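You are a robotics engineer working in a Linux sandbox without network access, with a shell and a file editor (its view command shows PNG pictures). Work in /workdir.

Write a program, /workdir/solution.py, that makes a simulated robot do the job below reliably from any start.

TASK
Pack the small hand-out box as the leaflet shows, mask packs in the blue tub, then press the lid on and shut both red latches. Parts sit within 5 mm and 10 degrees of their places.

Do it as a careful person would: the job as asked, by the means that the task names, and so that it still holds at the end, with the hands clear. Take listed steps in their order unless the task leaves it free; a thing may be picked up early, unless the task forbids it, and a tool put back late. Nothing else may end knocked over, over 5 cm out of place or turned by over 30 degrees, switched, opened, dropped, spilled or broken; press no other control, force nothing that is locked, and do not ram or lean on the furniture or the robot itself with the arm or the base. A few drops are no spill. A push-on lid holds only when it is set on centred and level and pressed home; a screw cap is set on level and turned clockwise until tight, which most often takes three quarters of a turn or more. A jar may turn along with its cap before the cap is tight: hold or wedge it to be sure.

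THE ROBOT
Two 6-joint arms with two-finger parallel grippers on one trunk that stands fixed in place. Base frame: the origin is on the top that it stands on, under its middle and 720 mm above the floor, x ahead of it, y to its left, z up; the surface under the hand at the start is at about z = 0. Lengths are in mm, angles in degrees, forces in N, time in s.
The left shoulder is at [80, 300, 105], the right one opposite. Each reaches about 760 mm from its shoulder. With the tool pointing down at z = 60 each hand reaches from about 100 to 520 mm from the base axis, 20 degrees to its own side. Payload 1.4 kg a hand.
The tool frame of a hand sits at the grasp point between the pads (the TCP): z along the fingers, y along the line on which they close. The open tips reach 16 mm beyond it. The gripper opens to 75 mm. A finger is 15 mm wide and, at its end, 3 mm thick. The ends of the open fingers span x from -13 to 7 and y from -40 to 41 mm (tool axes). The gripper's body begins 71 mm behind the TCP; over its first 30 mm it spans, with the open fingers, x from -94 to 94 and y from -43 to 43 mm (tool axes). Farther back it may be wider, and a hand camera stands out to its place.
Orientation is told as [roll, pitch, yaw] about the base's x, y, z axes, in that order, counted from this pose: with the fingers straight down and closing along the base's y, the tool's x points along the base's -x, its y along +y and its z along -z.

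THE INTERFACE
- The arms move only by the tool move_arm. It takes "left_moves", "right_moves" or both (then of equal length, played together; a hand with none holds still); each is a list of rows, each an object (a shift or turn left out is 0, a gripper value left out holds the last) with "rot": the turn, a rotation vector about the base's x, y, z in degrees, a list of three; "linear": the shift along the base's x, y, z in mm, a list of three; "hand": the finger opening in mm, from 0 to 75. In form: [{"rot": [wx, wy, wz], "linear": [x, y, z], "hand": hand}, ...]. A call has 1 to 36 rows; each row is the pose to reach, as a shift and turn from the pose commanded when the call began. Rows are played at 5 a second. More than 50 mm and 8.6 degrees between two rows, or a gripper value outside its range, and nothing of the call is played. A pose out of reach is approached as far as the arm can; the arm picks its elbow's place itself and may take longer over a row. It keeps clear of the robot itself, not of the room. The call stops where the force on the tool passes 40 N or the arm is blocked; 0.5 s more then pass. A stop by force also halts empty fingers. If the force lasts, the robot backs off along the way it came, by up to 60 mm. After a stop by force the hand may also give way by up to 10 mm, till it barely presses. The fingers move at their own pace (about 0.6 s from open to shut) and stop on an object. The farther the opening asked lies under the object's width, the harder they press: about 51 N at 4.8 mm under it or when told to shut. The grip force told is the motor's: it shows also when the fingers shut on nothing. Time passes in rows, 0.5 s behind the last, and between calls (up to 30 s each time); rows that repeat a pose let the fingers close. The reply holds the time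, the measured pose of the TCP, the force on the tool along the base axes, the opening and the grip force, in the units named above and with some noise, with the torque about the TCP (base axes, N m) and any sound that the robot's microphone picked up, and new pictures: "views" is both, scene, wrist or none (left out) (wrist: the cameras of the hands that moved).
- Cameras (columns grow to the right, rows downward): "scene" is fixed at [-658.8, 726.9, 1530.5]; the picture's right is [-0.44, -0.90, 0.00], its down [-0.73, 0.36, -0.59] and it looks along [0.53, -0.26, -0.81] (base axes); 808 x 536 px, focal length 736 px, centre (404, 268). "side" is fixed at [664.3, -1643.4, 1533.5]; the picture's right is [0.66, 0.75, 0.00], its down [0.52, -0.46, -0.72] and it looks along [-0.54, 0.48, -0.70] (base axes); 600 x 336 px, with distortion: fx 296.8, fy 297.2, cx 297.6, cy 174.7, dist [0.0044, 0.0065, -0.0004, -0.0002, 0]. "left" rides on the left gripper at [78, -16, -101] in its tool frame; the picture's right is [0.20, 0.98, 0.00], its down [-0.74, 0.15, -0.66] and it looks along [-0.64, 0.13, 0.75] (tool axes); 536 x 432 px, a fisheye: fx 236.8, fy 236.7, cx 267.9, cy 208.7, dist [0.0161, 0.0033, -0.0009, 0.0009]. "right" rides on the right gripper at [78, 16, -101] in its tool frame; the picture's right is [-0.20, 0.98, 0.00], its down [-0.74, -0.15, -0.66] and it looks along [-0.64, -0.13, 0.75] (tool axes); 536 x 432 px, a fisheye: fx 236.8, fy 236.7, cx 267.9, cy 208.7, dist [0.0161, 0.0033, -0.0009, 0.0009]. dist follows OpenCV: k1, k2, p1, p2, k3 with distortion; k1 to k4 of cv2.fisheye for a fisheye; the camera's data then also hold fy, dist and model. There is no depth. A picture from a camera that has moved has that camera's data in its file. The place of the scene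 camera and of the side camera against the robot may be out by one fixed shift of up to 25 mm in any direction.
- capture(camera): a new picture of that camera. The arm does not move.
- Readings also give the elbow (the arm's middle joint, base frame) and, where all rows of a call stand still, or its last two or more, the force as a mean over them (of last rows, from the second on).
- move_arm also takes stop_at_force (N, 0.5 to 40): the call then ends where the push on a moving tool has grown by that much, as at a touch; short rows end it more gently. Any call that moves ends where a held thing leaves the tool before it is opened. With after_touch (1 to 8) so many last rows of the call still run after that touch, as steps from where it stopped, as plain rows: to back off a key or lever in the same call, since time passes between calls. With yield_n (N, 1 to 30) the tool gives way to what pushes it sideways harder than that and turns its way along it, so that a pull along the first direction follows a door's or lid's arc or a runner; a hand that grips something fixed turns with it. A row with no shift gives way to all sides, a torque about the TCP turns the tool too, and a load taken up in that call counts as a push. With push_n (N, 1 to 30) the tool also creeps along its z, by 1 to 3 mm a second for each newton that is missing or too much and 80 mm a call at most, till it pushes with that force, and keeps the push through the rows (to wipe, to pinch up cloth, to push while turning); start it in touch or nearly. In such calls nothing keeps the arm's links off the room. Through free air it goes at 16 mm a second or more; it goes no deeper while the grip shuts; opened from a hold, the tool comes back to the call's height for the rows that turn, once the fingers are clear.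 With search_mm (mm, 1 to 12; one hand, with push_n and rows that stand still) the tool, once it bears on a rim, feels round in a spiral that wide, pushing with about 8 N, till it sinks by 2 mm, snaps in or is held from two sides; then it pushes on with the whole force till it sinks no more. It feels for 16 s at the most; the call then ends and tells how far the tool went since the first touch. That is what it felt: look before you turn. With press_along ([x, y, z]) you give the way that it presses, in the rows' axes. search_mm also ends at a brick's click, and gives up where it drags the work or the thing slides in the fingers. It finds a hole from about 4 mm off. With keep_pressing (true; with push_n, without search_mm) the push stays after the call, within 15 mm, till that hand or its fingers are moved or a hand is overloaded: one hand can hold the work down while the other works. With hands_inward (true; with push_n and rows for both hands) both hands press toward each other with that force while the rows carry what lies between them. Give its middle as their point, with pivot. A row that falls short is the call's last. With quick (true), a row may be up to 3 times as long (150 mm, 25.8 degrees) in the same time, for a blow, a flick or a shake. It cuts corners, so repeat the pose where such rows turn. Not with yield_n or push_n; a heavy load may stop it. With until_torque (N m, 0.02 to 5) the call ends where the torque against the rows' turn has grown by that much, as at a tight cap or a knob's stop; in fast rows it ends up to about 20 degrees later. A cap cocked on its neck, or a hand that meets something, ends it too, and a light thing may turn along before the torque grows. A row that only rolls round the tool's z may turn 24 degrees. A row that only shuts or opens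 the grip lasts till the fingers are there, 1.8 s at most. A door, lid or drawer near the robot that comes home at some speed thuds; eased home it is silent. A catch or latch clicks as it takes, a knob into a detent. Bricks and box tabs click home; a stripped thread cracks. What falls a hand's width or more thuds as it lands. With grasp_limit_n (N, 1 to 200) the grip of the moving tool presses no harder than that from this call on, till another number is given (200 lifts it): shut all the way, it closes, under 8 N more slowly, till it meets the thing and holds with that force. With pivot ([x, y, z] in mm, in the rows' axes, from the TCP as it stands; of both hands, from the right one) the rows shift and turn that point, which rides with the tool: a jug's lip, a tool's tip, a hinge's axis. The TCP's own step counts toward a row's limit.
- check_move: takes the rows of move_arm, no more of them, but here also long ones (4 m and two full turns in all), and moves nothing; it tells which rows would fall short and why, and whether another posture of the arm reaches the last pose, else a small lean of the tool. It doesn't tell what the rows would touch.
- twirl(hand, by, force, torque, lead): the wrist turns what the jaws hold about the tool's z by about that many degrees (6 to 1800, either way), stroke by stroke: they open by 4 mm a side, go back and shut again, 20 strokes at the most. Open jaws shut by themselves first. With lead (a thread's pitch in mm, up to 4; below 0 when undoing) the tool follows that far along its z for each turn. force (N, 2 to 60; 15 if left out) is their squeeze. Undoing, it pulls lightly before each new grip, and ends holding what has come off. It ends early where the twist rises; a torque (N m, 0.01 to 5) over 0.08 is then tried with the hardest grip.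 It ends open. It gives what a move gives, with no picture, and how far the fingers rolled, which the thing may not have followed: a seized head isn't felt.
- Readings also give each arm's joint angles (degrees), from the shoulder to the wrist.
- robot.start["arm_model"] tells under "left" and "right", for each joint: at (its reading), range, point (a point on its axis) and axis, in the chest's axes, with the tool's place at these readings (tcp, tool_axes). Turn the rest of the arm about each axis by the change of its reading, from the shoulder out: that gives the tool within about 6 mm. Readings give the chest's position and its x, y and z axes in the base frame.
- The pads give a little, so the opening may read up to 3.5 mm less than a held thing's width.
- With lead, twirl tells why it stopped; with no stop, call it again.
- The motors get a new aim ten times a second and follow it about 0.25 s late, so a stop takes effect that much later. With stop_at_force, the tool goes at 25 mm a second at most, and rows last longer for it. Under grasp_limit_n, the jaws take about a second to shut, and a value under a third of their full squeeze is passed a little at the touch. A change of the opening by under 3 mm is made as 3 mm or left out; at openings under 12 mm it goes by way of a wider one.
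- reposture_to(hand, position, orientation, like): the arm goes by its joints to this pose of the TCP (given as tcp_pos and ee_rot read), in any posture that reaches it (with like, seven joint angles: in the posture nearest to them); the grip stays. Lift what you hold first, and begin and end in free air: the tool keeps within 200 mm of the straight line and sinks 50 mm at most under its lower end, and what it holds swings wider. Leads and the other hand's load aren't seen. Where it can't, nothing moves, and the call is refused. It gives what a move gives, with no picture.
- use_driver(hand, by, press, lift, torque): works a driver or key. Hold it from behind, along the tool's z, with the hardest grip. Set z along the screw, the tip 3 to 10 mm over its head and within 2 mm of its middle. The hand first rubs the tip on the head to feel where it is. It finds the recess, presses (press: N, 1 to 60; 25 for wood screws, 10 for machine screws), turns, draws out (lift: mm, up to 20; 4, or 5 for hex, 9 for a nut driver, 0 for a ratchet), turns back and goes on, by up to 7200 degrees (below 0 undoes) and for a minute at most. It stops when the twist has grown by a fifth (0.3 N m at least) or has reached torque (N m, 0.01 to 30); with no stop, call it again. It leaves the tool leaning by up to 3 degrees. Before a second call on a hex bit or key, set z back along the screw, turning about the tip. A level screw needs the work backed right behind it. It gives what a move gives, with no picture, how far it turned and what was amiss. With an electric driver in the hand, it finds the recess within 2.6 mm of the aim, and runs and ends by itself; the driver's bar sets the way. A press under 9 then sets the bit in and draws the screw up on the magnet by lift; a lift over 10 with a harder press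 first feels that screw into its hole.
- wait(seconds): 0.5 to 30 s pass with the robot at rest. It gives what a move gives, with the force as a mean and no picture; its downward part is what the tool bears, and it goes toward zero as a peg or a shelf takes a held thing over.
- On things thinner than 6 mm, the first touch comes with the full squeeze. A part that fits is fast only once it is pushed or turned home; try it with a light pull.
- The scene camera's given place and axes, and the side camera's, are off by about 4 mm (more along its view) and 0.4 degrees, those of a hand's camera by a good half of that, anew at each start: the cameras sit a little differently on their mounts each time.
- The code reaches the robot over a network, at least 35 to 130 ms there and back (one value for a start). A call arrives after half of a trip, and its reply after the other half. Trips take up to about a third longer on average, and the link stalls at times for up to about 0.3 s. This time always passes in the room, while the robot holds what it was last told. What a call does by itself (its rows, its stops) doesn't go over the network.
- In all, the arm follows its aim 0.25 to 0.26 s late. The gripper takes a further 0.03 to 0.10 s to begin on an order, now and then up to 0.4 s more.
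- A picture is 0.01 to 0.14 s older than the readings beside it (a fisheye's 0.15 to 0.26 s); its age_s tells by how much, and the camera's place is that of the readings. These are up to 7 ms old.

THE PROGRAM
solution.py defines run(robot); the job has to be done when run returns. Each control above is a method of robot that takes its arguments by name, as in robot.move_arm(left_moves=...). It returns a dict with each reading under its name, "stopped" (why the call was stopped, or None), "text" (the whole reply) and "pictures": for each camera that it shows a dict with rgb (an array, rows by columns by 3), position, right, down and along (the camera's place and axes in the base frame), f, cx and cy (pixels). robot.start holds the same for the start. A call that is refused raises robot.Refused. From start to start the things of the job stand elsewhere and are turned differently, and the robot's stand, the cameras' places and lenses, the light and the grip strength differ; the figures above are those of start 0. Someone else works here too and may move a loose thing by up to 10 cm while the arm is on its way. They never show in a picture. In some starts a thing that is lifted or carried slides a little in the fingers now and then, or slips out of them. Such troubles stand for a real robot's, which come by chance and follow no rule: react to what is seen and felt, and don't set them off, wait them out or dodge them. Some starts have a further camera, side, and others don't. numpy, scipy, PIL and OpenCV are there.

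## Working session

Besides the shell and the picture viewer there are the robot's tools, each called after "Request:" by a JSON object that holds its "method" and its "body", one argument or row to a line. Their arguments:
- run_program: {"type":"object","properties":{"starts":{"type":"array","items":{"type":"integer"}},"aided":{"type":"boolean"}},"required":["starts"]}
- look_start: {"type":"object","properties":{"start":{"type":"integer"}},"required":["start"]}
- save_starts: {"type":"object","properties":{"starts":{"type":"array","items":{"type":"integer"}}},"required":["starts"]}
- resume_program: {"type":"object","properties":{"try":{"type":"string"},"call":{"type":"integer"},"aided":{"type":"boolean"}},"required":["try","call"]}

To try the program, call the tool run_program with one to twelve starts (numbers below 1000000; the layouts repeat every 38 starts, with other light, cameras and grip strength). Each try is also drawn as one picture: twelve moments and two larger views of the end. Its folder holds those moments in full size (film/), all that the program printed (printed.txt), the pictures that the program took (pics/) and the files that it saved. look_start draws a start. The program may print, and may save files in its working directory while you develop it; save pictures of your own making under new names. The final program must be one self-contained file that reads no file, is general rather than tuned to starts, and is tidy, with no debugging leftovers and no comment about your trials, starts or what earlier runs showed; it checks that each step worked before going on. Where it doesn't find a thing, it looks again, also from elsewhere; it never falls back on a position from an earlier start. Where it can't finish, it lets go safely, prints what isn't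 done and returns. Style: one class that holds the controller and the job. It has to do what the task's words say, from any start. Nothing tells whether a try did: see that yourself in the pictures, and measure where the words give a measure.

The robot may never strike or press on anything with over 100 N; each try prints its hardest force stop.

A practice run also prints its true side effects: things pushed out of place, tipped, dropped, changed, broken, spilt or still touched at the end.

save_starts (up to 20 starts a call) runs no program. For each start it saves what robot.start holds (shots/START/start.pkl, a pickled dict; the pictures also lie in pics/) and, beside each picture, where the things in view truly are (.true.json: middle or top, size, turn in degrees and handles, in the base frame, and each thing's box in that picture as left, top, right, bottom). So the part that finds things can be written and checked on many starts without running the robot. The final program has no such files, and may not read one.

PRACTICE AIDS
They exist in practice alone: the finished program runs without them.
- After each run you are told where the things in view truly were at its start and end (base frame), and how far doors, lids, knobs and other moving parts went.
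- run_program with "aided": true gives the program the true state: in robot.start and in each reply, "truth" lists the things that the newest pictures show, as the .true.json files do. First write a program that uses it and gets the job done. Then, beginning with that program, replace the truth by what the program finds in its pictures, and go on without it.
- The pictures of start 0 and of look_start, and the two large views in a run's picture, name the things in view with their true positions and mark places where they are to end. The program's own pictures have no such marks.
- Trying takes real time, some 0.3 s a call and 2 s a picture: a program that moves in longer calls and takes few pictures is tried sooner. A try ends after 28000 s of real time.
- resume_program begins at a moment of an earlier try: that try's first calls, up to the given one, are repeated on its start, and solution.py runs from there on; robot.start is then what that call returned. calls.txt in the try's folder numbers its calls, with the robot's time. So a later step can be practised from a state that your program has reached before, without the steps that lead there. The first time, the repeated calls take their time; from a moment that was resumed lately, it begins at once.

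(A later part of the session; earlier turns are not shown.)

```bash
cd /workdir/dev; sed -n 401,760p job.py; cat devrun.py
```

```text
        """Tells for each height the tool's pose that holds a thing over a place on the frame (or on the table), as last seen."""
        return lambda rise: raised(frame.T @ place if frame else place, rise) @ inv(thing.T)

    def height(self, hand, thing, goal):
        return gap(self.tool(hand) @ thing.T, goal(0) @ thing.T)[2]

    def hover(self, hand, thing, goal, entry):
        """Carries a thing to above its goal, and looks."""
        self.travel(hand, self.scene.aloft(hand, goal(entry + 9), self.bulk(hand)), look=True, wind=True)
        self.scene.shaken()
        return self.check_load(hand, thing)

    def come_over(self, hand, thing, goal, entry):
        """Brings a thing from there to just over the mouth of its place."""
        self.sink(hand, goal(entry + 9))
        self.check_load(hand, thing)
        self.note('   over', gap(self.tool(hand) @ thing.T, goal(0) @ thing.T))  #D
        self.line_up(hand, goal, entry + 3, 1.2)

    def lower(self, hand, thing, goal, to, within, pushes=(0, 1)):
        """Lowers a thing to a height over its goal, or until it stands. Tells whether it came within so much of that."""
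        for push in pushes:
            self.glide(hand, goal(to), 4, gently=push)
            self.note('   down', to, gap(self.tool(hand) @ thing.T, goal(0) @ thing.T))  #D
            if self.height(hand, thing, goal) < to + within:
                return True
        return False

    def enter(self, hand, thing, frame, place, slants):
        """Brings a thing a little way into the mouth of its place. Tells whether it went in. A slant is an end and an angle:
        a pack goes in with that end first, leans it on the slot's wall, and is levelled there."""
        entry = ENTRY[thing.kind]

        def goal(end, angle, shift):
            return self.aim(thing, frame, slanted(place, end, angle, shift))

        end, angle = next((slant for slant in slants if self.scene.can_visit(
            hand, thing, [goal(*slant, -4.5)(rise) for rise in (entry - 16, entry + 9)])), (0, 0))
        self.note('   slant', end, angle)  #D
        self.hover(hand, thing, goal(end, angle, -4.5), entry)
        self.come_over(hand, thing, goal(end, angle, -4.5), entry)
        if not self.lower(hand, thing, goal(end, angle, -4.5), entry - 16, 5):
            return False
        for angle, shift in ((angle, 4), (0, 6)) if end else ():
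            self.glide(hand, goal(end, angle, shift)(entry - 15), 3, gently=3)
            self.note('   leant', gap(self.tool(hand) @ thing.T, goal(end, angle, 0)(entry - 15) @ thing.T))  #D
        return True

    def insert(self, hand, thing, frame, place):
        """Lowers a carried thing into its place on the frame. Tells whether it stands as deep as it should."""
        goal, inward = self.aim(thing, frame, place), -np.sign(place[0, 0])
        slants = [(inward, 12), (-inward, 12), (inward, 8), (-inward, 8)]
        for dodge in DODGES:
            hooked = thing.kind == 'wipes' or thing.kind == 'mask' and thing.knocked
            if self.enter(hand, thing, frame, pose(dodge) @ place, slants * hooked):
                self.lower(hand, thing, goal, -4, 8)
                if self.height(hand, thing, goal) < 8.5:
                    return True
            thing.knocked = True
            self.hover(hand, thing, goal, ENTRY[thing.kind])
            swung = norm(gap(inv(thing.T), thing.grip.G)[3:])
            if swung > 15 and thing.kind != 'bottle' or not self.scene.can_visit(hand, thing, [goal(0), goal(ENTRY[thing.kind])]):
                break
        return False

    def seat(self, hand, lid, box, place):
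        """Sets the lid on the box and presses it home. The lid hides the box, so the box is first looked at from either side."""
        goal = self.aim(lid, box, place)
        for _ in range(2):
            for y in sorted((-110, 110), key=lambda y: norm((apply(box.T, (0, y, 0)) - self.tool(hand)[:3, 3])[:2])):
                sides = [self.aim(lid, box, pose((x, y, 0)) @ place) for x in (0, -50, 50, -100, 100)]
                tools = np.array([self.scene.aloft(hand, side(34), self.bulk(hand)) for side in sides])
                fine = (self.scene.faults(tools, self.bulk(hand)) < 30) & (margin(self.scene.readings(hand, tools)) > 1)
                if fine.any():
                    self.hover(hand, lid, sides[np.argmax(fine)], 25)
            self.travel(hand, self.scene.aloft(hand, goal(30), self.bulk(hand)), wind=True)
            self.come_over(hand, lid, goal, ENTRY['lid'])
            rest = self.force(hand)
            self.heard.clear()
            self.glide(hand, goal(-4), 4, gently=0)
            for radius in (0, 6, 11):
                if radius:
                    self.wiggle(hand, radius)
                self.note('   lid at', radius, gap(self.tool(hand) @ lid.T, goal(0) @ lid.T))  #D
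                if self.height(hand, lid, goal) < 6:
                    self.press(hand, np.zeros(3), rest, 'snap')
                if 'snap' in self.heard:
                    return True
        return False

    def stand(self, hand, thing, frame, place):
        """Stands a carried thing on a free spot."""
        goal = self.aim(thing, frame, place)
        if thing.knocked:
            self.travel(hand, self.scene.aloft(hand, goal(40), self.bulk(hand)), wind=True)
            self.sink(hand, goal(35))
        else:
            self.hover(hand, thing, goal, 10)
            self.come_over(hand, thing, goal, 10)
        self.lower(hand, thing, goal, -4, 8, (0, 1, 5))
        self.let_go(hand, thing, [raised(laid(thing.kind, self.tool(hand) @ thing.T), place[2, 3] if frame else 0)])

    def let_go(self, hand, thing, guesses):
        """Opens the hand a little, lifts it off to one side and sees in which of the guessed poses the thing has come to rest."""
        scene = self.scene
        scene.release(thing, self.tool(hand), (2, 2, 1.5, 2, 1.5, 2))
        self.fingers(hand, thing.grip.thickness + 2 * (10 if thing.kind == 'lid' else RELEASE))
        way = scene.climb(hand, self.tool(hand), self.bulk(hand), 35)
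        asides = np.array([scene.eased(hand, pose(y * way[-1][:3, 1] * (1, 1, 0) + 10 * UP) @ way[-1]) for y in (-80, 80)])
        self.go(hand, way[1:] + [asides[np.argmin(scene.visit_costs(hand, asides, Room([]), 30, 0))]], look=True)
        self.scene.shaken()
        self.judge(hand, thing, guesses)

    def judge(self, hand, thing, guesses):
        """Finds from the newest picture how a thing rests, and whether that is in its place."""
        container = self.container(thing.kind)
        before = container.T
        self.look(hand, thing)
        shot = self.shot(hand)
        shot.slack = self.slack[hand]
        if not self.scene.settle(shot, thing, [container.T @ inv(before) @ T for T in guesses]):
            self.note('NOT SEEN', shot.tried)  #D
            self.forget(thing, thing.T)
            return
        shift, turn = self.misfit(thing, thing.T)
        thing.packed = 'snap' in self.heard if thing.kind == 'lid' else norm(shift) < 6 and turn < 8
        if thing.packed and thing.kind != 'lid':
            self.scene.tie(thing, container, self.nearest_place(thing.kind, thing.T))
        self.note('rests', shift, turn, thing.packed, shot.tried)  #D
        self.robot.looked(self, shot)  #D

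    def restings(self, thing, T):
        """The ways a thing near T may rest at its place: right, or a pack with one end up on the slot's wall."""
        place = self.nearest_place(thing.kind, T)
        angle = np.degrees(np.arcsin((ENTRY[thing.kind] - 6) / 100))
        return [place] + [slanted(place, end, angle, -5) for end in (1, -1) if thing.kind in ('mask', 'wipes')]

    def deliver(self, hand, thing, place):
        """Packs a carried thing."""
        if not (self.seat if thing.kind == 'lid' else self.insert)(hand, thing, self.container(thing.kind), place):
            raise Setback(f'a {thing.kind} would not go in')
        self.let_go(hand, thing, self.restings(thing, self.tool(hand) @ thing.T))

    def set_aside(self, thing):
        """Stands a carried thing on the table near by."""
        if thing.knocked and thing.kind != 'bottle':
            thing.T = inv(thing.grip.G)
        self.park(other(thing.holder))
        self.stand(thing.holder, thing, None, self.scene.aside(thing.holder, thing, self.tool(thing.holder)))

    def pass_over(self, thing):
        """Holds out a thing that was picked up lying, and takes it by its top with the other hand."""
        giver, scene = thing.holder, self.scene
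        carry = scene.handover(thing)
        self.note('==== pass', carry.cost, *([] if carry.grip is None else [carry.grip.at, carry.grip.G[0, 2], carry.place[:3, 3], carry.place[2, :3]]))  #D
        if carry.cost == np.inf:
            self.set_aside(thing)
            return
        thing.tries[carry.hand] += 1
        self.park(carry.hand)
        self.travel(giver, carry.place @ inv(thing.T), look=True)
        self.check_load(giver, thing)
        carry.thing = scene.add(thing.kind, self.tool(giver) @ thing.T, (2, 2, 3, 1.5, 1.5, 1.5))
        try:
            self.take(carry)
        finally:
            if carry.thing in scene.things:
                scene.remove(thing if carry.thing.holder else carry.thing)
        if carry.thing.holder:
            self.fingers(giver, thing.grip.opening(0, 9))
            self.glide(giver, self.tool(giver) @ pose((0, 0, -80)), 12)
            self.park(giver)
            self.mind_load(carry.hand)
            scene.loosen([carry.thing], (1.5, 0.2, 1, 0.3, 3, 0.3), apply(carry.thing.T, carry.grip.at))

    def drag(self, carry, squeeze):
        """Slides a thing over the table."""
        hand, thing = carry.hand, carry.thing
        if not self.reach(carry):
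            return
        self.fingers(hand, 0, grasp_limit_n=squeeze)
        hold = inv(thing.T) @ self.tool(hand)
        d = gap(carry.place @ carry.turn, thing.T)
        self.go(hand, [raised(nudge(thing.T, d * f), 1) @ hold for f in np.linspace(0.1, 1, 10)], 0.35)
        self.glide(hand, carry.place @ carry.turn @ hold)
        T = self.tool(hand) @ inv(hold)
        self.note('dragged', gap(T, carry.place @ carry.turn))  #D
        self.fingers(hand, self.scene.opening(thing, carry.grip, carry.lean) + 4)
        thing.T = flat(*T[:2, 3], heading(T), thing.T[2, 3])
        self.scene.doubt(thing, STANDING / 2, anew=True)
        self.glide(hand, self.tool(hand) @ pose((0, 0, -30)), 10, look=True)
        self.look(hand)

    def advance(self, kind):
        """Makes one trip toward packing the things of a kind. One that sits askew in the box is seen to first."""
        places, loose = self.vacant(kind), self.loose(kind)
        askew = [thing for thing in loose if self.scene.in_box(thing)]
        carry = self.scene.choose(askew or loose, places)
        if carry.cost == np.inf:
            next(self.sweep((askew or loose)[0].T[:3, 3]))
            raise Setback(f'a {kind} is out of reach')
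        carry.thing.tries[carry.hand] += 1
        if carry.place is None:
            self.note('==== pick', carry.thing.kind, carry.hand, carry.cost, 'lean', carry.lean, 'at', carry.grip.at, carry.grip.G[:3, 2], carry.thing.middle())  #D
            self.take(carry)
            return
        final = any(carry.place is place for place in places)
        frame = self.container(kind) if final else self.all('box')[0] if carry.place[2, 3] > 9 else None
        place = (inv(frame.T) if frame else np.eye(4)) @ carry.place @ carry.end_turn
        self.note('====', kind, carry.hand, carry.cost, 'lean', carry.lean, 'at', carry.grip.at, carry.thing.T[:2, 3], '->', place[:3, 3], 'drag' * carry.drag)  #D
        if carry.drag:
            self.drag(carry, 10)
        elif self.take(carry):
            if final:
                self.deliver(carry.hand, carry.thing, place)
            else:
                self.stand(carry.hand, carry.thing, frame, place)

    # ------------------------------------------------------------ the latches

    def sight(self, hand, lid, turn):
        """Looks at a latch. Returns its hinge and its angle; the angle is None if the latch doesn't show."""
        shot = self.shot(hand)
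        self.scene.doubt(lid, (3, 3, 0.3, 0.1, 0.1, 0.8))
        self.look(hand)
        expected = lid.T @ turn @ HINGE
        hinge, angle, share = self.scene.sight_latch(shot, expected)
        self.note('latch', angle, (inv(expected) @ hinge)[:3, 3], share)  #D
        if share < 0.6:
            return expected, None
        if norm(gap(hinge, expected)) > 8:
            lid.T = hinge @ inv(turn @ HINGE)
        return hinge, angle

    def swing(self, hand, hinge, R):
        """Lifts a latch up to its catch with the side of the closed fingers."""
        self.go(hand, [hinge @ before_latch(R, 45)], 0.4)
        self.glide(hand, hinge @ before_latch(R, 30))
        if not self.glide(hand, hinge @ before_latch(R, 0), 5, gently=3) and gap(self.tool(hand), hinge @ before_latch(R, 0))[2] > 4:
            return
        self.glide(hand, hinge @ pose((2, 0, 0)) @ behind_latch(R, -12))
        end = hinge @ pose((-3, 0, 0)) @ behind_latch(R, 88)
        arc = [self.reading(hand, hinge @ behind_latch(R, angle)) for angle in range(-10, 89, 7)]
        if self.play(hand, [self.read(hand)] + arc):
            self.glide(hand, end)
        self.note('   swung', overhang(R), hinge[:3, :3].T @ gap(self.tool(hand), end)[:3], self.force(hand))  #D
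        self.glide(hand, pose(18 * hinge[:3, 0]) @ self.tool(hand))

    def fasten(self, lid, turn):
        """Shuts one latch: swings it up, then presses on its lip. Tells whether it is home."""
        hinge = lid.T @ turn @ HINGE
        _, hand, swinging, pressing = self.scene.latching(hinge)
        self.note('==== latch', hand, hinge[:2, 3])  #D
        self.park(other(hand), bool(hinge[0, 3] < 200))
        self.heard.clear()
        self.travel(hand, hinge @ before_latch(swinging, 70), 0, look=True)
        hinge, angle = self.sight(hand, lid, turn)
        if angle is None:
            return False
        if angle < 72:
            self.swing(hand, hinge, swinging)
        self.travel(hand, raised(hinge @ on_latch(pressing, 82), 20), look=True)
        hinge, angle = self.sight(hand, lid, turn)
        if 'click' not in self.heard and (angle or 0) > 68:
            def goal(rise):
                return raised(hinge @ on_latch(pressing, min(angle, 86)), rise)

            self.line_up(hand, goal, 12, 1.5)
            rest = self.force(hand)
            self.glide(hand, goal(-5), 3, gently=0)
            self.note('   touch', hinge[:3, :3].T @ gap(self.tool(hand), goal(0))[:3])  #D
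            self.press(hand, -0.42 * hinge[:3, 0], rest, 'click')
            self.lift(hand, 20, look=True)
            angle = self.sight(hand, lid, turn)[1]
        return 'click' in self.heard and (angle or 0) > 62

    def shift_box(self, carry):
        """Slides the closed box by the bar on its lid."""
        if carry.cost == np.inf:
            raise Setback('the bar on the lid is out of reach')
        lid = carry.thing
        self.note('==== room', carry.hand, carry.cost, gap(carry.place, lid.T))  #D
        lid.tries[carry.hand] += 1
        try:
            self.drag(carry, SQUEEZE['lid'])
        finally:
            lid.T = lid.T @ inv(carry.turn)

    def close(self):
        """Makes one move toward shutting the latches. From now on the lid stands for the whole box."""
        lid = self.all('lid')[0]
        if self.home is None:
            self.home, lid.tries = lid.T, dict.fromkeys(SIDE, 0)
            for thing in [thing for thing in self.scene.things if thing is not lid]:
                self.scene.remove(thing)
        carry = self.scene.make_room(lid, self.unlatched)
        if carry:
            self.shift_box(carry)
            return
        self.unlatched.reverse()
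        if self.fasten(lid, self.unlatched[0]):
            self.unlatched.pop(0)

    def displaced(self):
        """Whether the closed box stands well off its place."""
        off = np.zeros(6) if self.home is None else gap(self.all('lid')[0].T, self.home)
        return bool(norm(off[:2]) > 32 or abs(off[5]) > 20)

    # ------------------------------------------------------------ the whole job

    def load(self):
        return next((thing for thing in self.scene.things if thing.holder), None)

    def missing(self):
        """What is still to be done, in its order."""
        parts = [kind for kind in ORDER for _ in range(COUNTS[kind] - sum(thing.packed for thing in self.all(kind)))]
        return parts * ('lid' in parts) + ['latch'] * len(self.unlatched) + ['box back in its place'] * self.displaced()

    def step(self):
        """Does the next thing that the job needs."""
        kind = self.missing()[0]
        if not self.scene.things:
            self.survey()
        elif self.astray:
            self.find_kit()
        elif self.load():
            (self.set_aside if self.load().grip.by_top else self.pass_over)(self.load())
        elif kind == 'latch':
            self.close()
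        elif kind not in ORDER:
            self.shift_box(self.scene.bring_home(self.all('lid')[0], self.home))
        elif self.lacking() and (self.last_seen is not None or not self.loose(kind)):
            self.search()
        else:
            self.advance(kind)

    def attempt(self, action, *args):
        try:
            action(*args)
        except (Setback, self.robot.Refused) as why:
            self.note('SETBACK', why)  #D
            print('Setback:', why)

    def run(self):
        steps = Counter()
        while self.missing() and steps[len(self.missing())] < PATIENCE:
            self.robot.checkpoint(self)  #D
            steps[len(self.missing())] += 1
            self.attempt(self.step)
        self.robot.checkpoint(self)  #D
        if self.load():
            self.attempt(self.set_aside, self.load())
        for hand in SIDE:
            self.attempt(self.park, hand)
        print('Not done: ' + ', '.join(self.missing()) if self.missing() else 'The box is packed and shut.')
from job import *
import pickle, json, os, traceback, time
np.set_printoptions(precision=1, suppress=True, linewidth=200)


def overlay(sc, shot, k=1.5):
    im = cv2.resize(shot.rgb, None, fx=k, fy=k, interpolation=cv2.INTER_CUBIC)
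    e = sc.measure(shot, sc.things, 3)
    for z, c in zip(e['uv'], e['good']):
        cv2.circle(im, tuple(np.round(((z + .5) * k - .5) * 16).astype(int)), 11, (255, 0, 255) if c > 0.3 else (255, 255, 0), -1, cv2.LINE_AA, 4)
    return im


class Logged:
    def __init__(self, robot, steps):
        self.robot, self.start, self.Refused, self.calls, self.steps = robot, robot.start, robot.Refused, 0, steps
        self.job, self.began, self.minutes = None, time.time(), json.load(open('/workdir/dev/conf.json')).get('minutes', 26)
        os.makedirs('ck', exist_ok=True)
        os.makedirs('snap', exist_ok=True)
        os.makedirs('look', exist_ok=True)

    def __getattr__(self, name):
        def call(**kw):
            if time.time() - self.began > 60 * self.minutes:
                raise RuntimeError('out of time')
            r = getattr(self.robot, name)(**kw)
            self.calls += 1
            slim = dict(r, pictures={c: {k: v for k, v in p.items() if k != 'rgb'} for c, p in r['pictures'].items()})
            with open('log.pkl', 'ab') as f:
                pickle.dump((self.calls, name, kw, slim), f)
            if r['pictures'] and self.job:
                pickle.dump(dump(dict(self.job.__dict__, robot=None, reply=None)), open('snap/%03d.pkl' % self.calls, 'wb'))
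            sound = [l for l in r['text'].split('\n') if not l.startswith(('left', 'right', 'chest', 'head', 't:', 'stopped'))]
            if sound:
                self.write(self.calls, 'TEXT', sound)
            return r
        return call

    def write(self, *what):
        with open('notes.txt', 'a') as f:
            print(*what, file=f)

    def checkpoint(self, job):
        pickle.dump(dump(dict(job.__dict__, robot=None)), open('ck/%03d.pkl' % self.calls, 'wb'))

    def found(self, job, shots):
        t = job.scene.things[-1]
        truth = [(u['centre'], u['yaw'], u['tilt']) for u in job.reply.get('truth') or [] if norm(u['centre'] - t.middle()) < 25]
        self.write(self.calls, 'FOUND', t.kind, t.middle().round(1), t.T[2, :3].round(2).tolist(), round(heading(t.T)), truth)
        cv2.imwrite('look/f%03d.jpg' % self.calls, np.hstack([overlay(job.scene, s) for s in shots[:3]])[:, :, ::-1])

    def looked(self, job, shot):
        truth, sc = job.reply.get('truth') or [], job.scene
        box = [t for t in truth if 'box' in t['name']]
        held = job.held(shot.hand)
        if box and held and held.kind != 'lid' and job.all('box'):
            B = job.all('box')[0].T
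            Bt = flat(*box[0]['centre'][:2], heading(B) + wrap(box[0]['yaw'] - heading(B), 180))
            T = inv(B) @ sc.place(held, shot)
            mid = apply(T, (0, 0, {'tub': 22, 'bottle': 33}.get(held.kind, 28)))
            t = min(truth, key=lambda t: norm(apply(inv(Bt), t['centre']) - mid))
            self.write('      ERR', held.kind, (mid - apply(inv(Bt), t['centre'])).round(1), round(wrap(heading(B @ T) - t['yaw'], 180), 1), 'tilt', round(np.degrees(np.arccos(min(1, T[2, 2])))), t['tilt'], 'box', gap(B, Bt)[[0, 1, 5]].round(1), 'eye', unit(apply(inv(B), shot.T[:3, 3]) - mid).round(1))
        cv2.imwrite('look/%03d.jpg' % self.calls, overlay(job.scene, shot)[:, :, ::-1])


def dump(state):
    import io
    f = io.BytesIO()
    p = pickle.Pickler(f)
    p.persistent_id = lambda o: o.__name__ if isinstance(o, type) and globals().get(o.__name__) is o and o.__module__ == Packer.__module__ or isinstance(o, type) and o in (Thing, Planner, Grip, Carry, Shot) else None
    p.dump(state)
    return f.getvalue()


def load(path):
    import io
    u = pickle.Unpickler(io.BytesIO(pickle.load(open(path, 'rb'))))
    u.persistent_load = lambda name: globals()[name]
    state = u.load()
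    for t in state['scene'].things:
        t.tries = getattr(t, 'tries', dict.fromkeys(SIDE, 0))
        t.marks, t.solids, t.clear_solids, t.bounds = MARKS[t.kind], SOLIDS[t.kind], CLEAR_SOLIDS.get(t.kind, []), BOUNDS[t.kind]
    state.setdefault('astray', False)
    if isinstance(state['last_seen'], dict): state['last_seen'] = next(iter(state['last_seen'].values()), None)
    for t in state['scene'].things:
        if t.grip and not hasattr(t.grip, 'up'): t.grip.up, t.grip.by_top = UP, True
    if isinstance(state['parked'], set): state['parked'] = dict.fromkeys(state['parked'], False)
    if len(state['scene'].things) > 1: state['home'] = None
    return state


def begin(robot, cls=None):
    conf = json.load(open('/workdir/dev/conf.json'))
    robot = Logged(robot, conf.get('steps', 60))
    global ORDER
    ORDER = conf.get('order', ORDER)
    SQUEEZE.update(conf.get('squeeze', {}))
    job = (cls or Packer).__new__(cls or Packer)
    if robot.start['t'] > 0.5:
        path = '/workdir/runs/%s/ck/%03d.pkl' % tuple(conf['resume'])
        job.__dict__.update(load(path if os.path.exists(path) else path.replace('/ck/', '/snap/')), robot=robot, reply=robot.start)
        robot.calls = conf['resume'][1]
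    else:
        job.__init__(robot)
    robot.job = job
    return job


def run(robot):
    try:
        begin(robot).run()
    except Exception:
        print(traceback.format_exc())
```

```bash
cd /workdir/dev; cat find.py; cat shapes.py
```

```text
from see import *

# ---------------------------------------------------------------- finding things

CELL = 3.0
GRID = np.stack(np.meshgrid(np.arange(0, 790, CELL), np.arange(-790, 850, CELL), indexing='ij'), -1)
# What each kind shows from above: colour, height, half length, half width.
TOPS = {'mask': (GREEN, 56, 49, 8.5), 'wipes': (BLUE, 54, 46, 10), 'bottle': (ORANGE, 59, 9, 9),
        'tub': (DARK, 35, 55, 94), 'lid': (RED, 31, 59, 8.5)}
COUNTS = {'tub': 1, 'lid': 1, 'mask': 5, 'wipes': 5, 'bottle': 5}


def plan_view(shots, images, z, grow=0):
    """A map of the level z, as images from the shots agree on it."""
    P = np.dstack([GRID, np.full(GRID.shape[:2], z)])
    total, weights = 0, 0.03
    for shot, image in zip(shots, images):
        uv, away = shot.project(P), norm(P - shot.T[:3, 3])
        weight = sample(shot.clear, uv) * (300 / np.maximum(away, 250)) ** 2 * (shot.T[2, 3] - z) / away
        patch = sample(image * shot.clear, uv)
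        if grow:
            patch = cv2.dilate(cv2.blur(patch, (5, 5)), cv2.getStructuringElement(cv2.MORPH_ELLIPSE, (grow, grow)))
        total, weights = total + weight * patch, weights + weight
    return (total / weights).astype(np.float32)


def peaks(scores, yaws, apart, count, least):
    """The best places in a stack of score maps, one map for each yaw."""
    best, which, out = np.max(scores, 0), np.argmax(scores, 0), []
    while len(out) < count and best.max() > least:
        at = np.unravel_index(np.argmax(best), best.shape)
        out.append((best[at], flat(*GRID[at], yaws[which[at]])))
        best[norm(GRID - GRID[at]) < apart] = 0
    return out


def patch_places(shots, colour, z, length, width, count):
    """Places where a rectangle of one colour stands out at the level z."""
    view, yaws = plan_view(shots, [shot.patches[colour] for shot in shots], z), np.arange(0, 180, 180 if length == width else 5)
    n = int((np.hypot(length, width) + 12) / CELL)
    around = np.stack(np.meshgrid(*[np.arange(-n, n + 1) * CELL] * 2, indexing='ij'), -1)
    scores = []
    for yaw in yaws:
        outside = np.max(np.abs(around @ rz(yaw)[:2, :2]) - (length, width), -1)
        inner, rim = ramp(-outside, 0, 3), ramp(outside, 1, 4) * (outside < 12)
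        scores.append(cv2.filter2D(view, -1, inner / inner.sum() - 0.7 * rim / rim.sum(), borderType=cv2.BORDER_CONSTANT))
    return peaks(scores, yaws, max(min(length, width) + 12, 0.6 * length), count, 0.15)


def box_places(shots):
    """Places with a red latch at either end."""
    view = cv2.GaussianBlur(plan_view(shots, [shot.patches[RED] for shot in shots], 62, 9), (0, 0), 4)
    yaws = np.arange(0, 180, 2)
    ends = [[sample(view, (GRID - GRID[0, 0] + s * 175 * rz(yaw)[:2, 0])[..., ::-1] / CELL) for s in (1, -1)] for yaw in yaws]
    return peaks([np.sqrt(a * b) for a, b in ends], yaws, 50, 3, 0.1)


def coloured(kind):
    """The coloured parts of a kind as convex bodies, each with its colour and the way it faces."""
    return [(colour, np.vstack([V + s * (0.2 + half * UP) for s in (1, -1)]), facing)
            for colour, half, V, facing in MARKS[kind] if colour not in (GREY, LIGHT)]


def skin(kind):
    """Points on the coloured parts of a kind, with the area that each stands for along its normal, and with its colour."""
    rng, parts = np.random.default_rng(0), np.zeros((0, 7))
    for colour, V, facing in coloured(kind):
        body = ConvexHull(V)
        triangles, normals = V[body.simplices], body.equations[:, :3]
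        areas = norm(np.cross(triangles[:, 1] - triangles[:, 0], triangles[:, 2] - triangles[:, 0])) / 2
        areas *= np.sum(normals * (triangles[:, 0] - MIDDLE[kind]) * (facing or 1), 1) > 1
        n = int(np.sqrt(areas.sum()) * 1.2)
        k = np.searchsorted(np.cumsum(areas), (np.arange(n) + 0.5) * areas.sum() / n)
        P = np.sum(rng.dirichlet(np.ones(3), n)[..., None] * triangles[k], 1)
        covered = np.max(parts[:, :3] @ normals.T + body.equations[:, 3], 1) < 1
        parts = np.vstack([parts[~covered], np.c_[P, normals[k] * areas.sum() / n, np.full(n, colour)]])
    return parts


def likeness(shots, news, points, Ts):
    """For each pose of a skin, how much of what is new in the shots it accounts for."""
    P, N, total = carried(Ts, points), carried(Ts, points[:, 3:6]) - Ts[:, None, :3, 3], 0
    for shot, new in zip(shots, news):
        rays, uv = shot.T[:3, 3] - P, shot.project(P)
        uv[..., 1] = uv[..., 1].clip(0, ROWS - 1) + ROWS * points[:, 6]
        seen = np.maximum(np.sum(N * rays, 2), 0) * (300 / norm(rays)) ** 2 / norm(rays)
        total = total + np.sum(sample(np.vstack(new), uv) * seen, 1)
    return total


def laid(kind, T):
    """The pose nearest to T in which a thing rests flat on the table."""
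    middle = MIDDLE[kind]
    if kind == 'bottle' and abs(T[2, 2]) < 0.7:
        T = T @ flat(0, 0, np.degrees(np.arctan2(T[2, 1], T[2, 0])))
    level = T[2, :3] * (np.abs(T[2, :3]) == np.abs(T[2, :3]).max())
    R = Rotation.align_vectors([UP], [T[:3, :3] @ level])[0].as_matrix() @ T[:3, :3]
    return pose(apply(T, middle) * (1, 1, 0) + UP * (np.abs(R[2]) @ (BOUNDS[kind][1] - middle)), R) @ pose(-middle)


def topsy_turvy(shots, T):
    """Whether the bold line on the label of a wipes pack at T lies below its middle."""
    lead, xs = 0, np.linspace(-21, 21, 22)
    for shot in shots:
        eye = apply(inv(T), shot.T[:3, 3])
        uv = shot.project(apply(T, [[(x, 10.5 * np.sign(eye[1]), 28.6 + s * z) for x in xs for z in (4.5, 6.5, 8.5)] for s in (1, -1)]))
        if shot.sees(uv).all():
            upper, lower = np.log(sample(shot.rgb, uv)[..., 0].mean(1) + 1)
            lead += (upper - lower) * abs(eye[1]) / norm(eye) ** 3
    return lead > 0


class Finder(Scene):
    """A scene that can also find its things."""

    def richest(self, shots, things):
        for shot in shots:
            self.aim(shot)
        counts = [np.sum(self.edges(shot, things)['scale']) for shot in shots]
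        return [shots[i] for i in np.argsort(counts)[::-1] if counts[i] > 0]

    def all(self, kind):
        return [thing for thing in self.things if thing.kind == kind]

    def kit(self):
        """The box and all that is packed in it."""
        return self.all('box') + [thing for thing in self.things if thing.packed]

    def shaken(self, by=1.0):
        """Allows that the box has been nudged, with all that is in it."""
        self.loosen(self.kit(), np.multiply(by, (1, 1, 0, 0, 0, 0.3)), self.kit()[0].T[:3, 3])

    def find_box(self, shots):
        """Finds the box, and with it the greater part of the arms' errors. Tells whether it did."""
        before, tried, box = self.state(), [(0.4, None)], self.all('box')[0]
        for _, T in box_places(shots):
            for turn in (0, 180):
                move = T @ flat(0, 0, turn) @ inv(box.T)
                for thing in self.kit():
                    thing.T = move @ thing.T
                self.shaken(15)
                loose, good = self.cov.copy(), self.richest(shots, [box])[:8]
                for shot in good:
                    shot.slack = np.zeros(6)
                    self.seek(shot, [box])
                    if shot is good[0]:
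                        self.seek(shot, [box])
                    self.fit([shot], [box], (5, 4, 3), keep=self.support([shot], box)[0] > 0.4)
                self.cov = loose
                self.fit(good, [box], (4, 3), keep=False)
                tried.append((self.support(good, box)[0], self.state()) if good else tried[0])
                self.restore(before)
            if max(score for score, _ in tried) > 0.6:
                break
        state = max(tried, key=lambda found: found[0])[1]
        self.restore(state or before)
        for shot in shots:
            shot.slack = np.zeros(6)
            self.aim(shot)
        return state is not None

    def clashes(self, thing):
        """Whether a thing would share table room with another."""
        low, high = thing.bounds
        points = apply(thing.T, low + (high - low) * (0.12 + 0.19 * np.indices((5, 5, 5)).reshape(3, -1).T))
        for other in self.things:
            if other is not thing and not other.holder:
                at = apply(inv(other.T), points)
                if np.all((at > other.bounds[0]) & (at < other.bounds[1]), 1).any():
                    return True
        return False

    def find(self, shots, kind, level=0.0):
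        """Adds the things of a kind that are still missing, as far as the shots show them standing at a level."""
        missing, found = COUNTS[kind] - len(self.all(kind)), []
        colour, z, length, width = TOPS[kind]
        for score, T in patch_places(shots, colour, z + level, length, width, 3 * COUNTS[kind] + 2) if missing else []:
            before = self.state()
            thing = self.add(kind, raised(T, level), STANDING / (2, 2, 1, 1, 1, 2))
            good = [] if self.clashes(thing) else self.richest(shots, [thing])[:5]
            if good:
                slack = [shot.slack for shot in good]
                self.fit(good, [thing], (6, 4, 3), keep=False)
                found.append((score + self.support(good, thing)[0], thing.T, score))
                for shot, old in zip(good, slack):
                    shot.slack = old
            self.restore(before)
        found.sort(key=lambda f: -f[0])
        self.found = (kind, [(round(float(f[2]), 2), round(float(f[0] - f[2]), 2)) for f in found][:missing + 1])  #D
        for score, T, _ in found:
            if missing and score > 1.2:
                thing = self.add(kind, T)
                if self.clashes(thing):
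                    self.remove(thing)
                else:
                    missing -= 1
        for shot in shots:
            self.aim(shot)

    def news(self, shot):
        """For each colour, how much each pixel speaks for a thing that isn't known yet."""
        self.aim(shot)
        sketch, eye = np.zeros(shot.clear.shape, np.uint8), shot.T[:3, 3]
        for thing in sorted(self.things, key=lambda t: (t.kind not in ('box', 'tub'), -norm(t.T[:3, 3] - eye))):
            for colour, V, facing in coloured(thing.kind):
                if not thing.holder and (not facing or np.max((V * facing) @ apply(inv(thing.T), eye)) > 0):
                    shot.paint(sketch, apply(thing.T, V), BLUE if colour == DARK else colour)
        new = np.zeros((LIGHT,) + sketch.shape, np.float32)
        warm = cv2.morphologyEx(shot.maps[ORANGE].clip(0), cv2.MORPH_TOPHAT, np.ones((41, 41), np.uint8))
        for colour, hue in {**shot.hues, ORANGE: ramp(warm, 0.02, 0.3) * (1 - shot.hues[RED])}.items():
            known = cv2.dilate(np.uint8(sketch == (BLUE if colour == DARK else colour)), np.ones((7, 7), np.uint8))
            new[colour] = np.minimum(hue - 0.25, 1 - known) * shot.clear
        return new

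    def underneath(self, P):
        """How high the known things stand under each of the points."""
        tops = np.zeros(len(P))
        for thing in self.things:
            if not thing.holder:
                at = apply(inv(thing.T), P * (1, 1, 0) + thing.middle() * UP)
                over = np.all((at > thing.bounds[0] - 15) & (at < thing.bounds[1] + 15), 1)
                tops = np.maximum(tops, over * thing.top())
        return tops

    def tumble(self, shots, news, kind, seed):
        """The pose that looks most like the shots, of all in which a thing rests with a coloured part near the point seed."""
        rng, points, middle = np.random.default_rng(0), skin(kind), MIDDLE[kind]
        turn = Rotation.concatenate([Rotation.random(1500, rng), Rotation.from_euler('xz', np.c_[
            rng.choice((0, 90), 900), rng.uniform(0, 360, 900)], degrees=True)])
        at = seed + rng.normal(size=(2400, 3)) * (4, 4, 8) + turn.apply(middle - points[rng.integers(len(points), size=2400), :3])
        for width in 0.7 ** np.arange(9):
            Ts = np.tile(np.eye(4), (len(at), 1, 1))
            Ts[:, :3, :3] = turn.as_matrix()
            lowest = at[:, 2] + carried(Ts, corners(BOUNDS[kind]) - middle)[..., 2].min(1)
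            at[:, 2] += np.clip(lowest, -3, self.underneath(at) + 2) - lowest
            Ts[:, :3, 3] = at - turn.apply(middle)
            scores = likeness(shots, news, points, Ts)
            best = np.argsort(-scores)[:30]
            k, steps = np.tile(best, 20), rng.normal(size=(600, 6)) * width * (np.arange(600) >= 30)[:, None]
            turn, at = Rotation.from_rotvec(steps[:, 3:] * 20, degrees=True) * turn[k], at[k] + steps[:, :3] * 9
        return scores[best[0]], Ts[best[0]]

    def spot(self, shots, kind):
        """The pose of a thing of a kind that isn't known yet, however it lies, or None if the shots show no such thing."""
        news, colours, seeds, found = [self.news(shot) for shot in shots], list({part[0] for part in coloured(kind)}), [], [(0, None)]
        for z in range(14, 100, 14):
            view = cv2.GaussianBlur(plan_view(shots, [new[colours].max(0).clip(0) for new in news], z), (0, 0), 2)
            seeds += [(score, T[:3, 3] + UP * z) for score, T in peaks([view], [0], 60, 9, 0.1)]
        seeds = [s for s in seeds if sum(shot.sees(shot.project(s[1][None]))[0] for shot in shots) > 1]
        self.found = []  #D
        while seeds and len(found) < 5:
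            strength, seed = max(seeds, key=lambda s: s[0])
            score, T = self.tumble(shots, news, kind, seed)
            seeds = [s for s in seeds if norm((s[1] - seed)[:2]) > 45]
            thing = self.add(kind, T)
            good = self.richest(shots, [thing])
            self.snap(good, thing, pivoted(T, thing.middle()) * (3, 3, 3, 5, 5, 5))
            share = self.support(good, thing)[0] if len(good) > 1 else 0
            found.append((score * share * (share > 0.5), thing.T))
            self.found.append((strength, seed, share, score, thing.T))  #D
            self.remove(thing)
        return max(found, key=lambda f: f[0])[1]

    def enter(self, shots, kind, T):
        """Adds a thing that the shots show near T."""
        thing = self.add(kind, T, np.full(6, 0.1))
        self.loosen([thing], (3, 3, 3, 4, 4, 4), thing.middle())
        self.fit(shots, self.things)
        if kind == 'wipes' and topsy_turvy(shots, thing.T):
            thing.T = thing.T @ pose((0, 0, 57), rx(180))
            self.doubt(thing, np.full(6, 1.0), anew=True)
        rest = laid(kind, thing.T)
        ends = [(x, 0, z) for x in thing.bounds[:, 0] * (kind != 'bottle') for z in thing.bounds[:, 2]]
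        if np.abs(apply(thing.T, ends) - apply(rest, ends))[:, 2].max() < 5.5:
            thing.T = rest
            self.doubt(thing, STANDING / 3, anew=True)
        return thing

    def find_closed(self, shots):
        """Finds the closed box by its lid. Tells whether it did."""
        before, lid = self.state(), self.all('lid')[0]
        self.remove(lid)
        self.find(shots, 'lid', SEAT)
        found = [thing.T @ flat(0, 0, a) for thing in self.all('lid') for a in (0, 180)]
        self.restore(before)
        if found:
            lid.T = min(found, key=lambda T: norm(gap(T, lid.T)))
            self.doubt(lid, STANDING / 2, anew=True)
        return bool(found)

    def match(self, shot, things):
        """Fits the estimate to one picture. Returns for each thing that should show the share of it that does, and how large it is."""
        shot.slack = np.zeros(6)
        self.seek(shot, things)
        self.fit([shot], things)
        e = self.measure(shot, things, 3)
        return {self.things[k]: (e['good'][e['owner'] == k].mean(), np.sum(e['scale'][e['owner'] == k])) for k in np.unique(e['owner'])}

    def follow(self, shot, unsure):
        """Updates the estimate, but for the unsure things, from a new picture. Returns the things that should show and don't."""
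        self.doubt(shot.hand, ARM_DRIFT)
        box, before, things = self.kit()[0], self.state(), [thing for thing in self.things if thing not in unsure]
        shares = self.match(shot, things)
        share, size = shares.get(box, (1, 0))
        if share < 0.55 and size > 60:
            self.restore(before)
            self.shaken(14)
            shaken = self.state()
            if self.match(shot, things).get(box, (0, 0))[0] > share + 0.15:
                before = shaken
            self.restore(before)
            shares = self.match(shot, things)
        lost = [thing for thing, (share, size) in shares.items() if share < 0.3 and size > (60 if thing is box else 14) and not thing.holder]
        shot.shares = shares  #D
        if lost:
            self.restore(before)
            self.match(shot, [thing for thing in things if thing not in lost])
        return lost

    def slid(self, shot, thing):
        """Checks whether a held thing has slid or swung between the pads, and follows it if so."""
        start, at, tried = thing.T, apply(thing.T, thing.grip.at), []
        swings = range(-48, 49, 8) if thing.swings() else [0]
        for swing, sink in [(0, 0)] + [(a, z) for a in swings for z in (0, 6, 12) if a or z]:
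            thing.T = pose(at + UP * sink, ry(swing)) @ pose(-at) @ start
            evidence = self.snap([shot], thing, pivoted(thing.T, at) * 3 * thing.play())
            tried.append((evidence - 3 * bool(swing) - sink / 4, thing.T))
        thing.T = max(tried, key=lambda found: found[0])[1]
        moved = gap(thing.T, start)
        shot.tried = [(round(float(e)), round(gap(T, start)[4])) for e, T in tried]  #D
        if abs(moved[4]) < 5 and norm(moved[:3]) < 4:
            thing.T = start
            return False
        self.doubt(thing, np.full(6, 0.05), anew=True)
        self.loosen([thing], 2 * thing.play(), at)
        return True

    def settle(self, shot, thing, guesses):
        """Takes the pose near one of the guesses that fits the picture best; the first is the likeliest. Tells whether any fits."""
        tried = []
        self.aim(shot)
        for guess in guesses:
            thing.T = guess
            evidence = self.snap([shot], thing, pivoted(guess, guess[:3, 3]) * (2.5, 2.5, 0.7, 2, 1.5, 2))
            tried.append((evidence - 4 * bool(tried), thing.T))
        thing.T = max(tried, key=lambda found: found[0])[1]
        share, count = self.support([shot], thing)
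        shot.tried = [round(float(e)) for e, T in tried], round(float(share), 2), count  #D
        return share > 0.3 or count < 8

    def sight_latch(self, shot, hinge):
        """Where a latch's hinge is, how far the latch is swung up, and the share of it that the picture bears out."""
        def covered(blocks, T):
            mask = np.zeros(shot.clear.shape, np.uint8)
            for block in blocks:
                V = np.vstack([corners(block), corners(block) * (1, 0, 1)])
                cv2.fillConvexPoly(mask, cv2.convexHull((16 * shot.project(apply(T, V))).astype(np.int32)), 1, shift=4)
            return mask > 0

        def match(guess):
            latch = covered(LATCH, hinge @ pose(guess[:3], ry(-guess[3])))
            lid = covered([slab(110, 154, -50, 50, -4, 8)], hinge @ pose(guess[:3]) @ inv(HINGE))[latch]
            red, clear = shot.hues[RED][latch], shot.clear[latch]
            return np.sum((2 * red - 1 + lid * (1 - red)) * clear) - 50 * np.sum(np.log1p((guess[:3] / (2.5, 2.5, 0.8)) ** 2)), clear.sum()

        guesses = [np.array([x, 0, 0, angle], float) for x in range(-36, 37, 4) for angle in range(-12, 91, 11)]
        found = []
        for best in sorted(guesses, key=lambda guess: -match(guess)[0])[:5]:
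            for size in (2, 2, 1, 1, 1, 0.5, 0.5):
                steps = [(x, 0, 0, a) for x in (-1, 0, 1) for a in (-3, 0, 3)] + [(0, 1, 0, 0), (0, -1, 0, 0), (0, 0, 0.5, 0), (0, 0, -0.5, 0)]
                best = max(np.clip(best + size * np.array(steps), (-99, -9, -3, -14), (99, 9, 3, 92)), key=lambda guess: match(guess)[0])
            found.append((*match(best), best))
        score, area, best = max(found, key=lambda f: f[0])
        return hinge @ pose(best[:3]), best[3], (1 + score / max(area, 1)) / 2

    def grasp(self, thing, hand, tool, grip):
        """The pads have closed on a thing: they have centred it and turned it to lie flat on them."""
        T = inv(tool) @ thing.T
        at, across = apply(T, grip.at), T[:3, :3] @ grip.across
        turn = Rotation.align_vectors([(0, np.sign(across[1]), 0)], [across])[0].as_matrix()
        thing.T, thing.holder, thing.grip = pose(at * (1, 0, 1), turn) @ pose(-at) @ T, hand, grip
        self.doubt(thing, np.full(6, 0.05), anew=True)
        self.loosen([thing], (0.6, 0.4, 1.5, 0.5, 1, 0.5), apply(thing.T, grip.at))

    def release(self, thing, tool, doubt):
        thing.T, thing.holder, thing.knocked = tool @ thing.T, None, False
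        self.doubt(thing, doubt, anew=True)
from core import *

# ---------------------------------------------------------------- shapes

GREY, GREEN, BLUE, ORANGE, RED, DARK, LIGHT = range(7)


def rounded(l, w, r, z, n=4):
    a = np.radians(np.linspace(0, 90, n))
    q = np.c_[l - r + r * np.cos(a), w - r + r * np.sin(a)]
    q = np.vstack([q, q[::-1] * (-1, 1), -q, q[::-1] * (1, -1)])
    return np.c_[q, np.full(len(q), float(z))]


def ring(r, z):
    return rounded(r, r, r, z, 6)


def slab(x0, x1, y0, y1, z0, z1):
    return np.array([[x0, y0, z0], [x1, y1, z1]], float)


def corners(b):
    return np.array([[x, y, z] for x in b[:, 0] for y in b[:, 1] for z in b[:, 2]])


def pebble(b, r):
    """Points on a block whose edges are rounded."""
    ways = unit(np.indices((2, 2, 2)).reshape(3, -1).T[1:] * 1.0)
    return np.vstack([c + np.sign(c - b.mean(0)) * (ways - 1) * r for c in corners(b)])


# A mark is a colour, a half width, points and, for print on a side, the axes along which that side faces outward.

def outline(colour, *points, facing=None):
    """A convex body that is seen as a patch of one colour."""
    return colour, 0.0, np.vstack(points).astype(float), facing


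def line(half, *points, colour=GREY, facing=None):
    """A bright strip along a polyline."""
    return colour, half, np.vstack(points).astype(float), facing


# The lid's height on the box, a latch's hinge as told from the lid, and the latch's plate, lip and tab.
SEAT = 70.2
HINGE = pose((163, 0, -17))
LATCH = [slab(-1.5, 27.7, -35, 35, -1.5, 1.5), slab(25.2, 27.7, -33.3, 33.3, 0, 17.8), slab(24.9, 27.4, -21.6, 21.6, -11.2, 0)]
G = dict(br=13.1, ma=22.7, mb=20.2, mc=41.9, md=48.6, me=1.8, mf=14.5, wa=30.2, wb=16.7, wc=28.6, ba=9.9, bb=34.0, xa=-20.6, xb=87.2, xc=119.3, wz=28.2, rx=146.7, ry=105.0, rz=73.9, rr=13.8, pitch=34, ribz=19.8, ribz2=23.3, wl=45.7, ww=10.0, wr=4.0, wh=57.5, capr=8.7, capz=50.5, bh=65.4, tl=55.5, tw=94.5, tr=6, tbl=52.9, tbw=92.4, tz=18.0, th=41.9, mw=8.5, ml=49.6, hx=158, hz=59, px=184.5, pz=51.7, lx=190.0, lz=68.3, lw=33.8, lw2=29.6, ll=154, lwid=111, lh=6, lr=16, s1=40.8, s2=76.6, sl=121.8, sh=8.0, hl=60.5, hw=8.7, hz0=26.3, hz1=36, sw=7.6, hi=49.8, hb=8.2, hr=2.3, hr2=1, hl2=59.9, hw2=8.4, f0=2.6, f1=7.3, f2=24, fz=16.5, fk=-9)
def marks(G):
    g = type('g', (), G)
    ribs = np.arange(-2.5, 3) * g.pitch
    latch = np.array([[x, s * y, z] for x, y, z in ((g.hx, g.lw, g.hz), (g.px, g.lw, g.pz), (g.lx, g.lw2, g.lz)) for s in (1, -1)])
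    r = g.wr
    return {
    'box': [line(2.3, rounded(g.rx, g.ry, g.rr, g.rz), (g.rx, g.ry - g.rr, g.rz))] + [line(1.5, (x, -92, g.wz), (x, 92, g.wz)) for x in (g.xa, g.xb, g.xc)]
        + [line(3.5, (-12, y, g.ribz), (78, y, g.ribz)) for y in ribs] + [line(2.5, (95, y, g.ribz2), (111, y, g.ribz2)) for y in ribs]
        + [outline(RED, latch * (s, 1, 1)) for s in (1, -1)],
    'tub': [outline(DARK, rounded(g.tl, g.tw, g.tr, g.th), rounded(g.tbl, g.tbw, g.tr, 0))] + [line(4, (-40, y, g.tz), (40, y, g.tz)) for y in ribs],
    'mask': [outline(GREEN, rounded(g.ml, g.mw, 0.1, 56, 2))] + [outline(BLUE, corners(slab(-g.ma, g.ma, y, y, g.mb, g.mc)), facing=(0, 1, 0)) for y in (-9, 9)]
        + [outline(GREEN, corners(slab(-g.md, g.md, y, y, g.me, g.mf)), facing=(0, 1, 0)) for y in (-9, 9)],
    'wipes': [outline(BLUE, *[rounded(g.wl - i, g.ww - i, r - i + 0.5, z, 3) for i, z in ((r, 0), (0, r), (0, g.wh - r), (r, g.wh))])]
        + [outline(ORANGE, rounded(g.wa, g.wb, 6, y, 3)[:, [0, 2, 1]] + (0, 0, g.wc), facing=(0, 1, 0)) for y in (-10.5, 10.5)],
    'bottle': [outline(ORANGE, ring(g.capr, g.capz), ring(g.capr, g.bh))] + [line(1.8, ring(g.br, z), (g.br, 0, z), colour=ORANGE, facing=(1, 1, 0)) for z in (g.ba, g.bb)],
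    'lid': [outline(RED, pebble(slab(-g.hl, g.hl, -g.hw, g.hw, g.hz0, g.hz1), g.hr))]
        + [outline(RED, pebble(slab(s * g.hi, s * g.hl2, -g.hw2, g.hw2, g.hb, g.hz0 + 3), g.hr2)) for s in (1, -1)]
        + [outline(LIGHT, corners(slab(-g.sl, g.sl, y - g.sw, y + g.sw, g.sh, g.sh))) for y in (-g.s2, -g.s1, g.s1, g.s2)],
    'latch': [outline(RED, corners(part)) for part in LATCH],
    'fingers': [(DARK, -1.0, np.array([(5.1, -18.9, -42), (3.5, -6.3, -9), (4.3, -1.9, 16), (4.3, 1.9, 16), (3.5, 6.3, -9), (5.1, 18.9, -42)]), None)],
    }
MARKS = marks(G)
RIBS = np.arange(-2.5, 3) * 34.0
SLOTS = np.arange(-2, 3) * 34.0
SOLIDS = {
    'box': [slab(-122 + 100, -19, -97, 97, 0, 28), slab(85.7, 88.7, -97, 97, 0, 28), slab(117.8, 120.8, -97, 97, 0, 28)]
        + [slab(-20, 120, y - 3.5, y + 3.5, 0, 22) for y in RIBS] + [slab(157, 191, -35, 35, 51, 70), slab(-191, -157, -35, 35, 51, 70)],
    'tub': [slab(-56, -52, -95, 95, 0, 44), slab(52, 56, -95, 95, 0, 44), slab(-56, 56, -95, -91, 0, 44), slab(-56, 56, 91, 95, 0, 44)]
        + [slab(-53, 53, y - 4.5, y + 4.5, 0, 19) for y in RIBS],
    'mask': [slab(-50, 50, -9, 9, 0, 56)],
    'wipes': [slab(-44.5, 44.5, -10.5, 10.5, 0, 56), slab(-50, 50, -0.7, 0.7, 0, 56)],
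    'bottle': [slab(-12, 12, -12, 12, 0, 45), slab(-8.5, 8.5, -8.5, 8.5, 45, 66)],
    'lid': [slab(-59, 59, -7.5, 7.5, 27, 35), slab(-59, -51, -7.5, 7.5, 8, 27), slab(51, 59, -7.5, 7.5, 8, 27)],
    'latch': LATCH,
    'fingers': [slab(0, 0, 0, 0, 0, 0)],
}
CLEAR_SOLIDS = {
    'box': [slab(-150, -141, -107, 107, 0, 75), slab(141, 150, -107, 107, 0, 75), slab(-150, 150, -107, -99, 0, 75), slab(-150, 150, 99, 107, 0, 75)],
    'lid': [slab(-153, 153, -111, 111, 0, 7)],
}
BOUNDS = {kind: np.array([np.min(SOLIDS[kind] + CLEAR_SOLIDS.get(kind, []), (0, 1)), np.max(SOLIDS[kind] + CLEAR_SOLIDS.get(kind, []), (0, 1))])
          for kind in SOLIDS}
BOUNDS['box'] = slab(-150, 150, -107, 107, 0, 75)
MIDDLE = {kind: bounds.mean(0) for kind, bounds in BOUNDS.items()}
# A finger's sections: place along the tool, back edge, thickness.
FINGER = ((16.5, -10, 2.8), (-9, -31, 7), (-38, -65, 18), (-54, -94, 24))


def finger(width, side, part):
    """Corners of one of the three convex pieces of a finger, in tool axes."""
    return np.array([[x, side * (width / 2 + y), z] for z, back, thick in FINGER[part:part + 2]
                     for x in (7.5, back) for y in (0, thick)])
```

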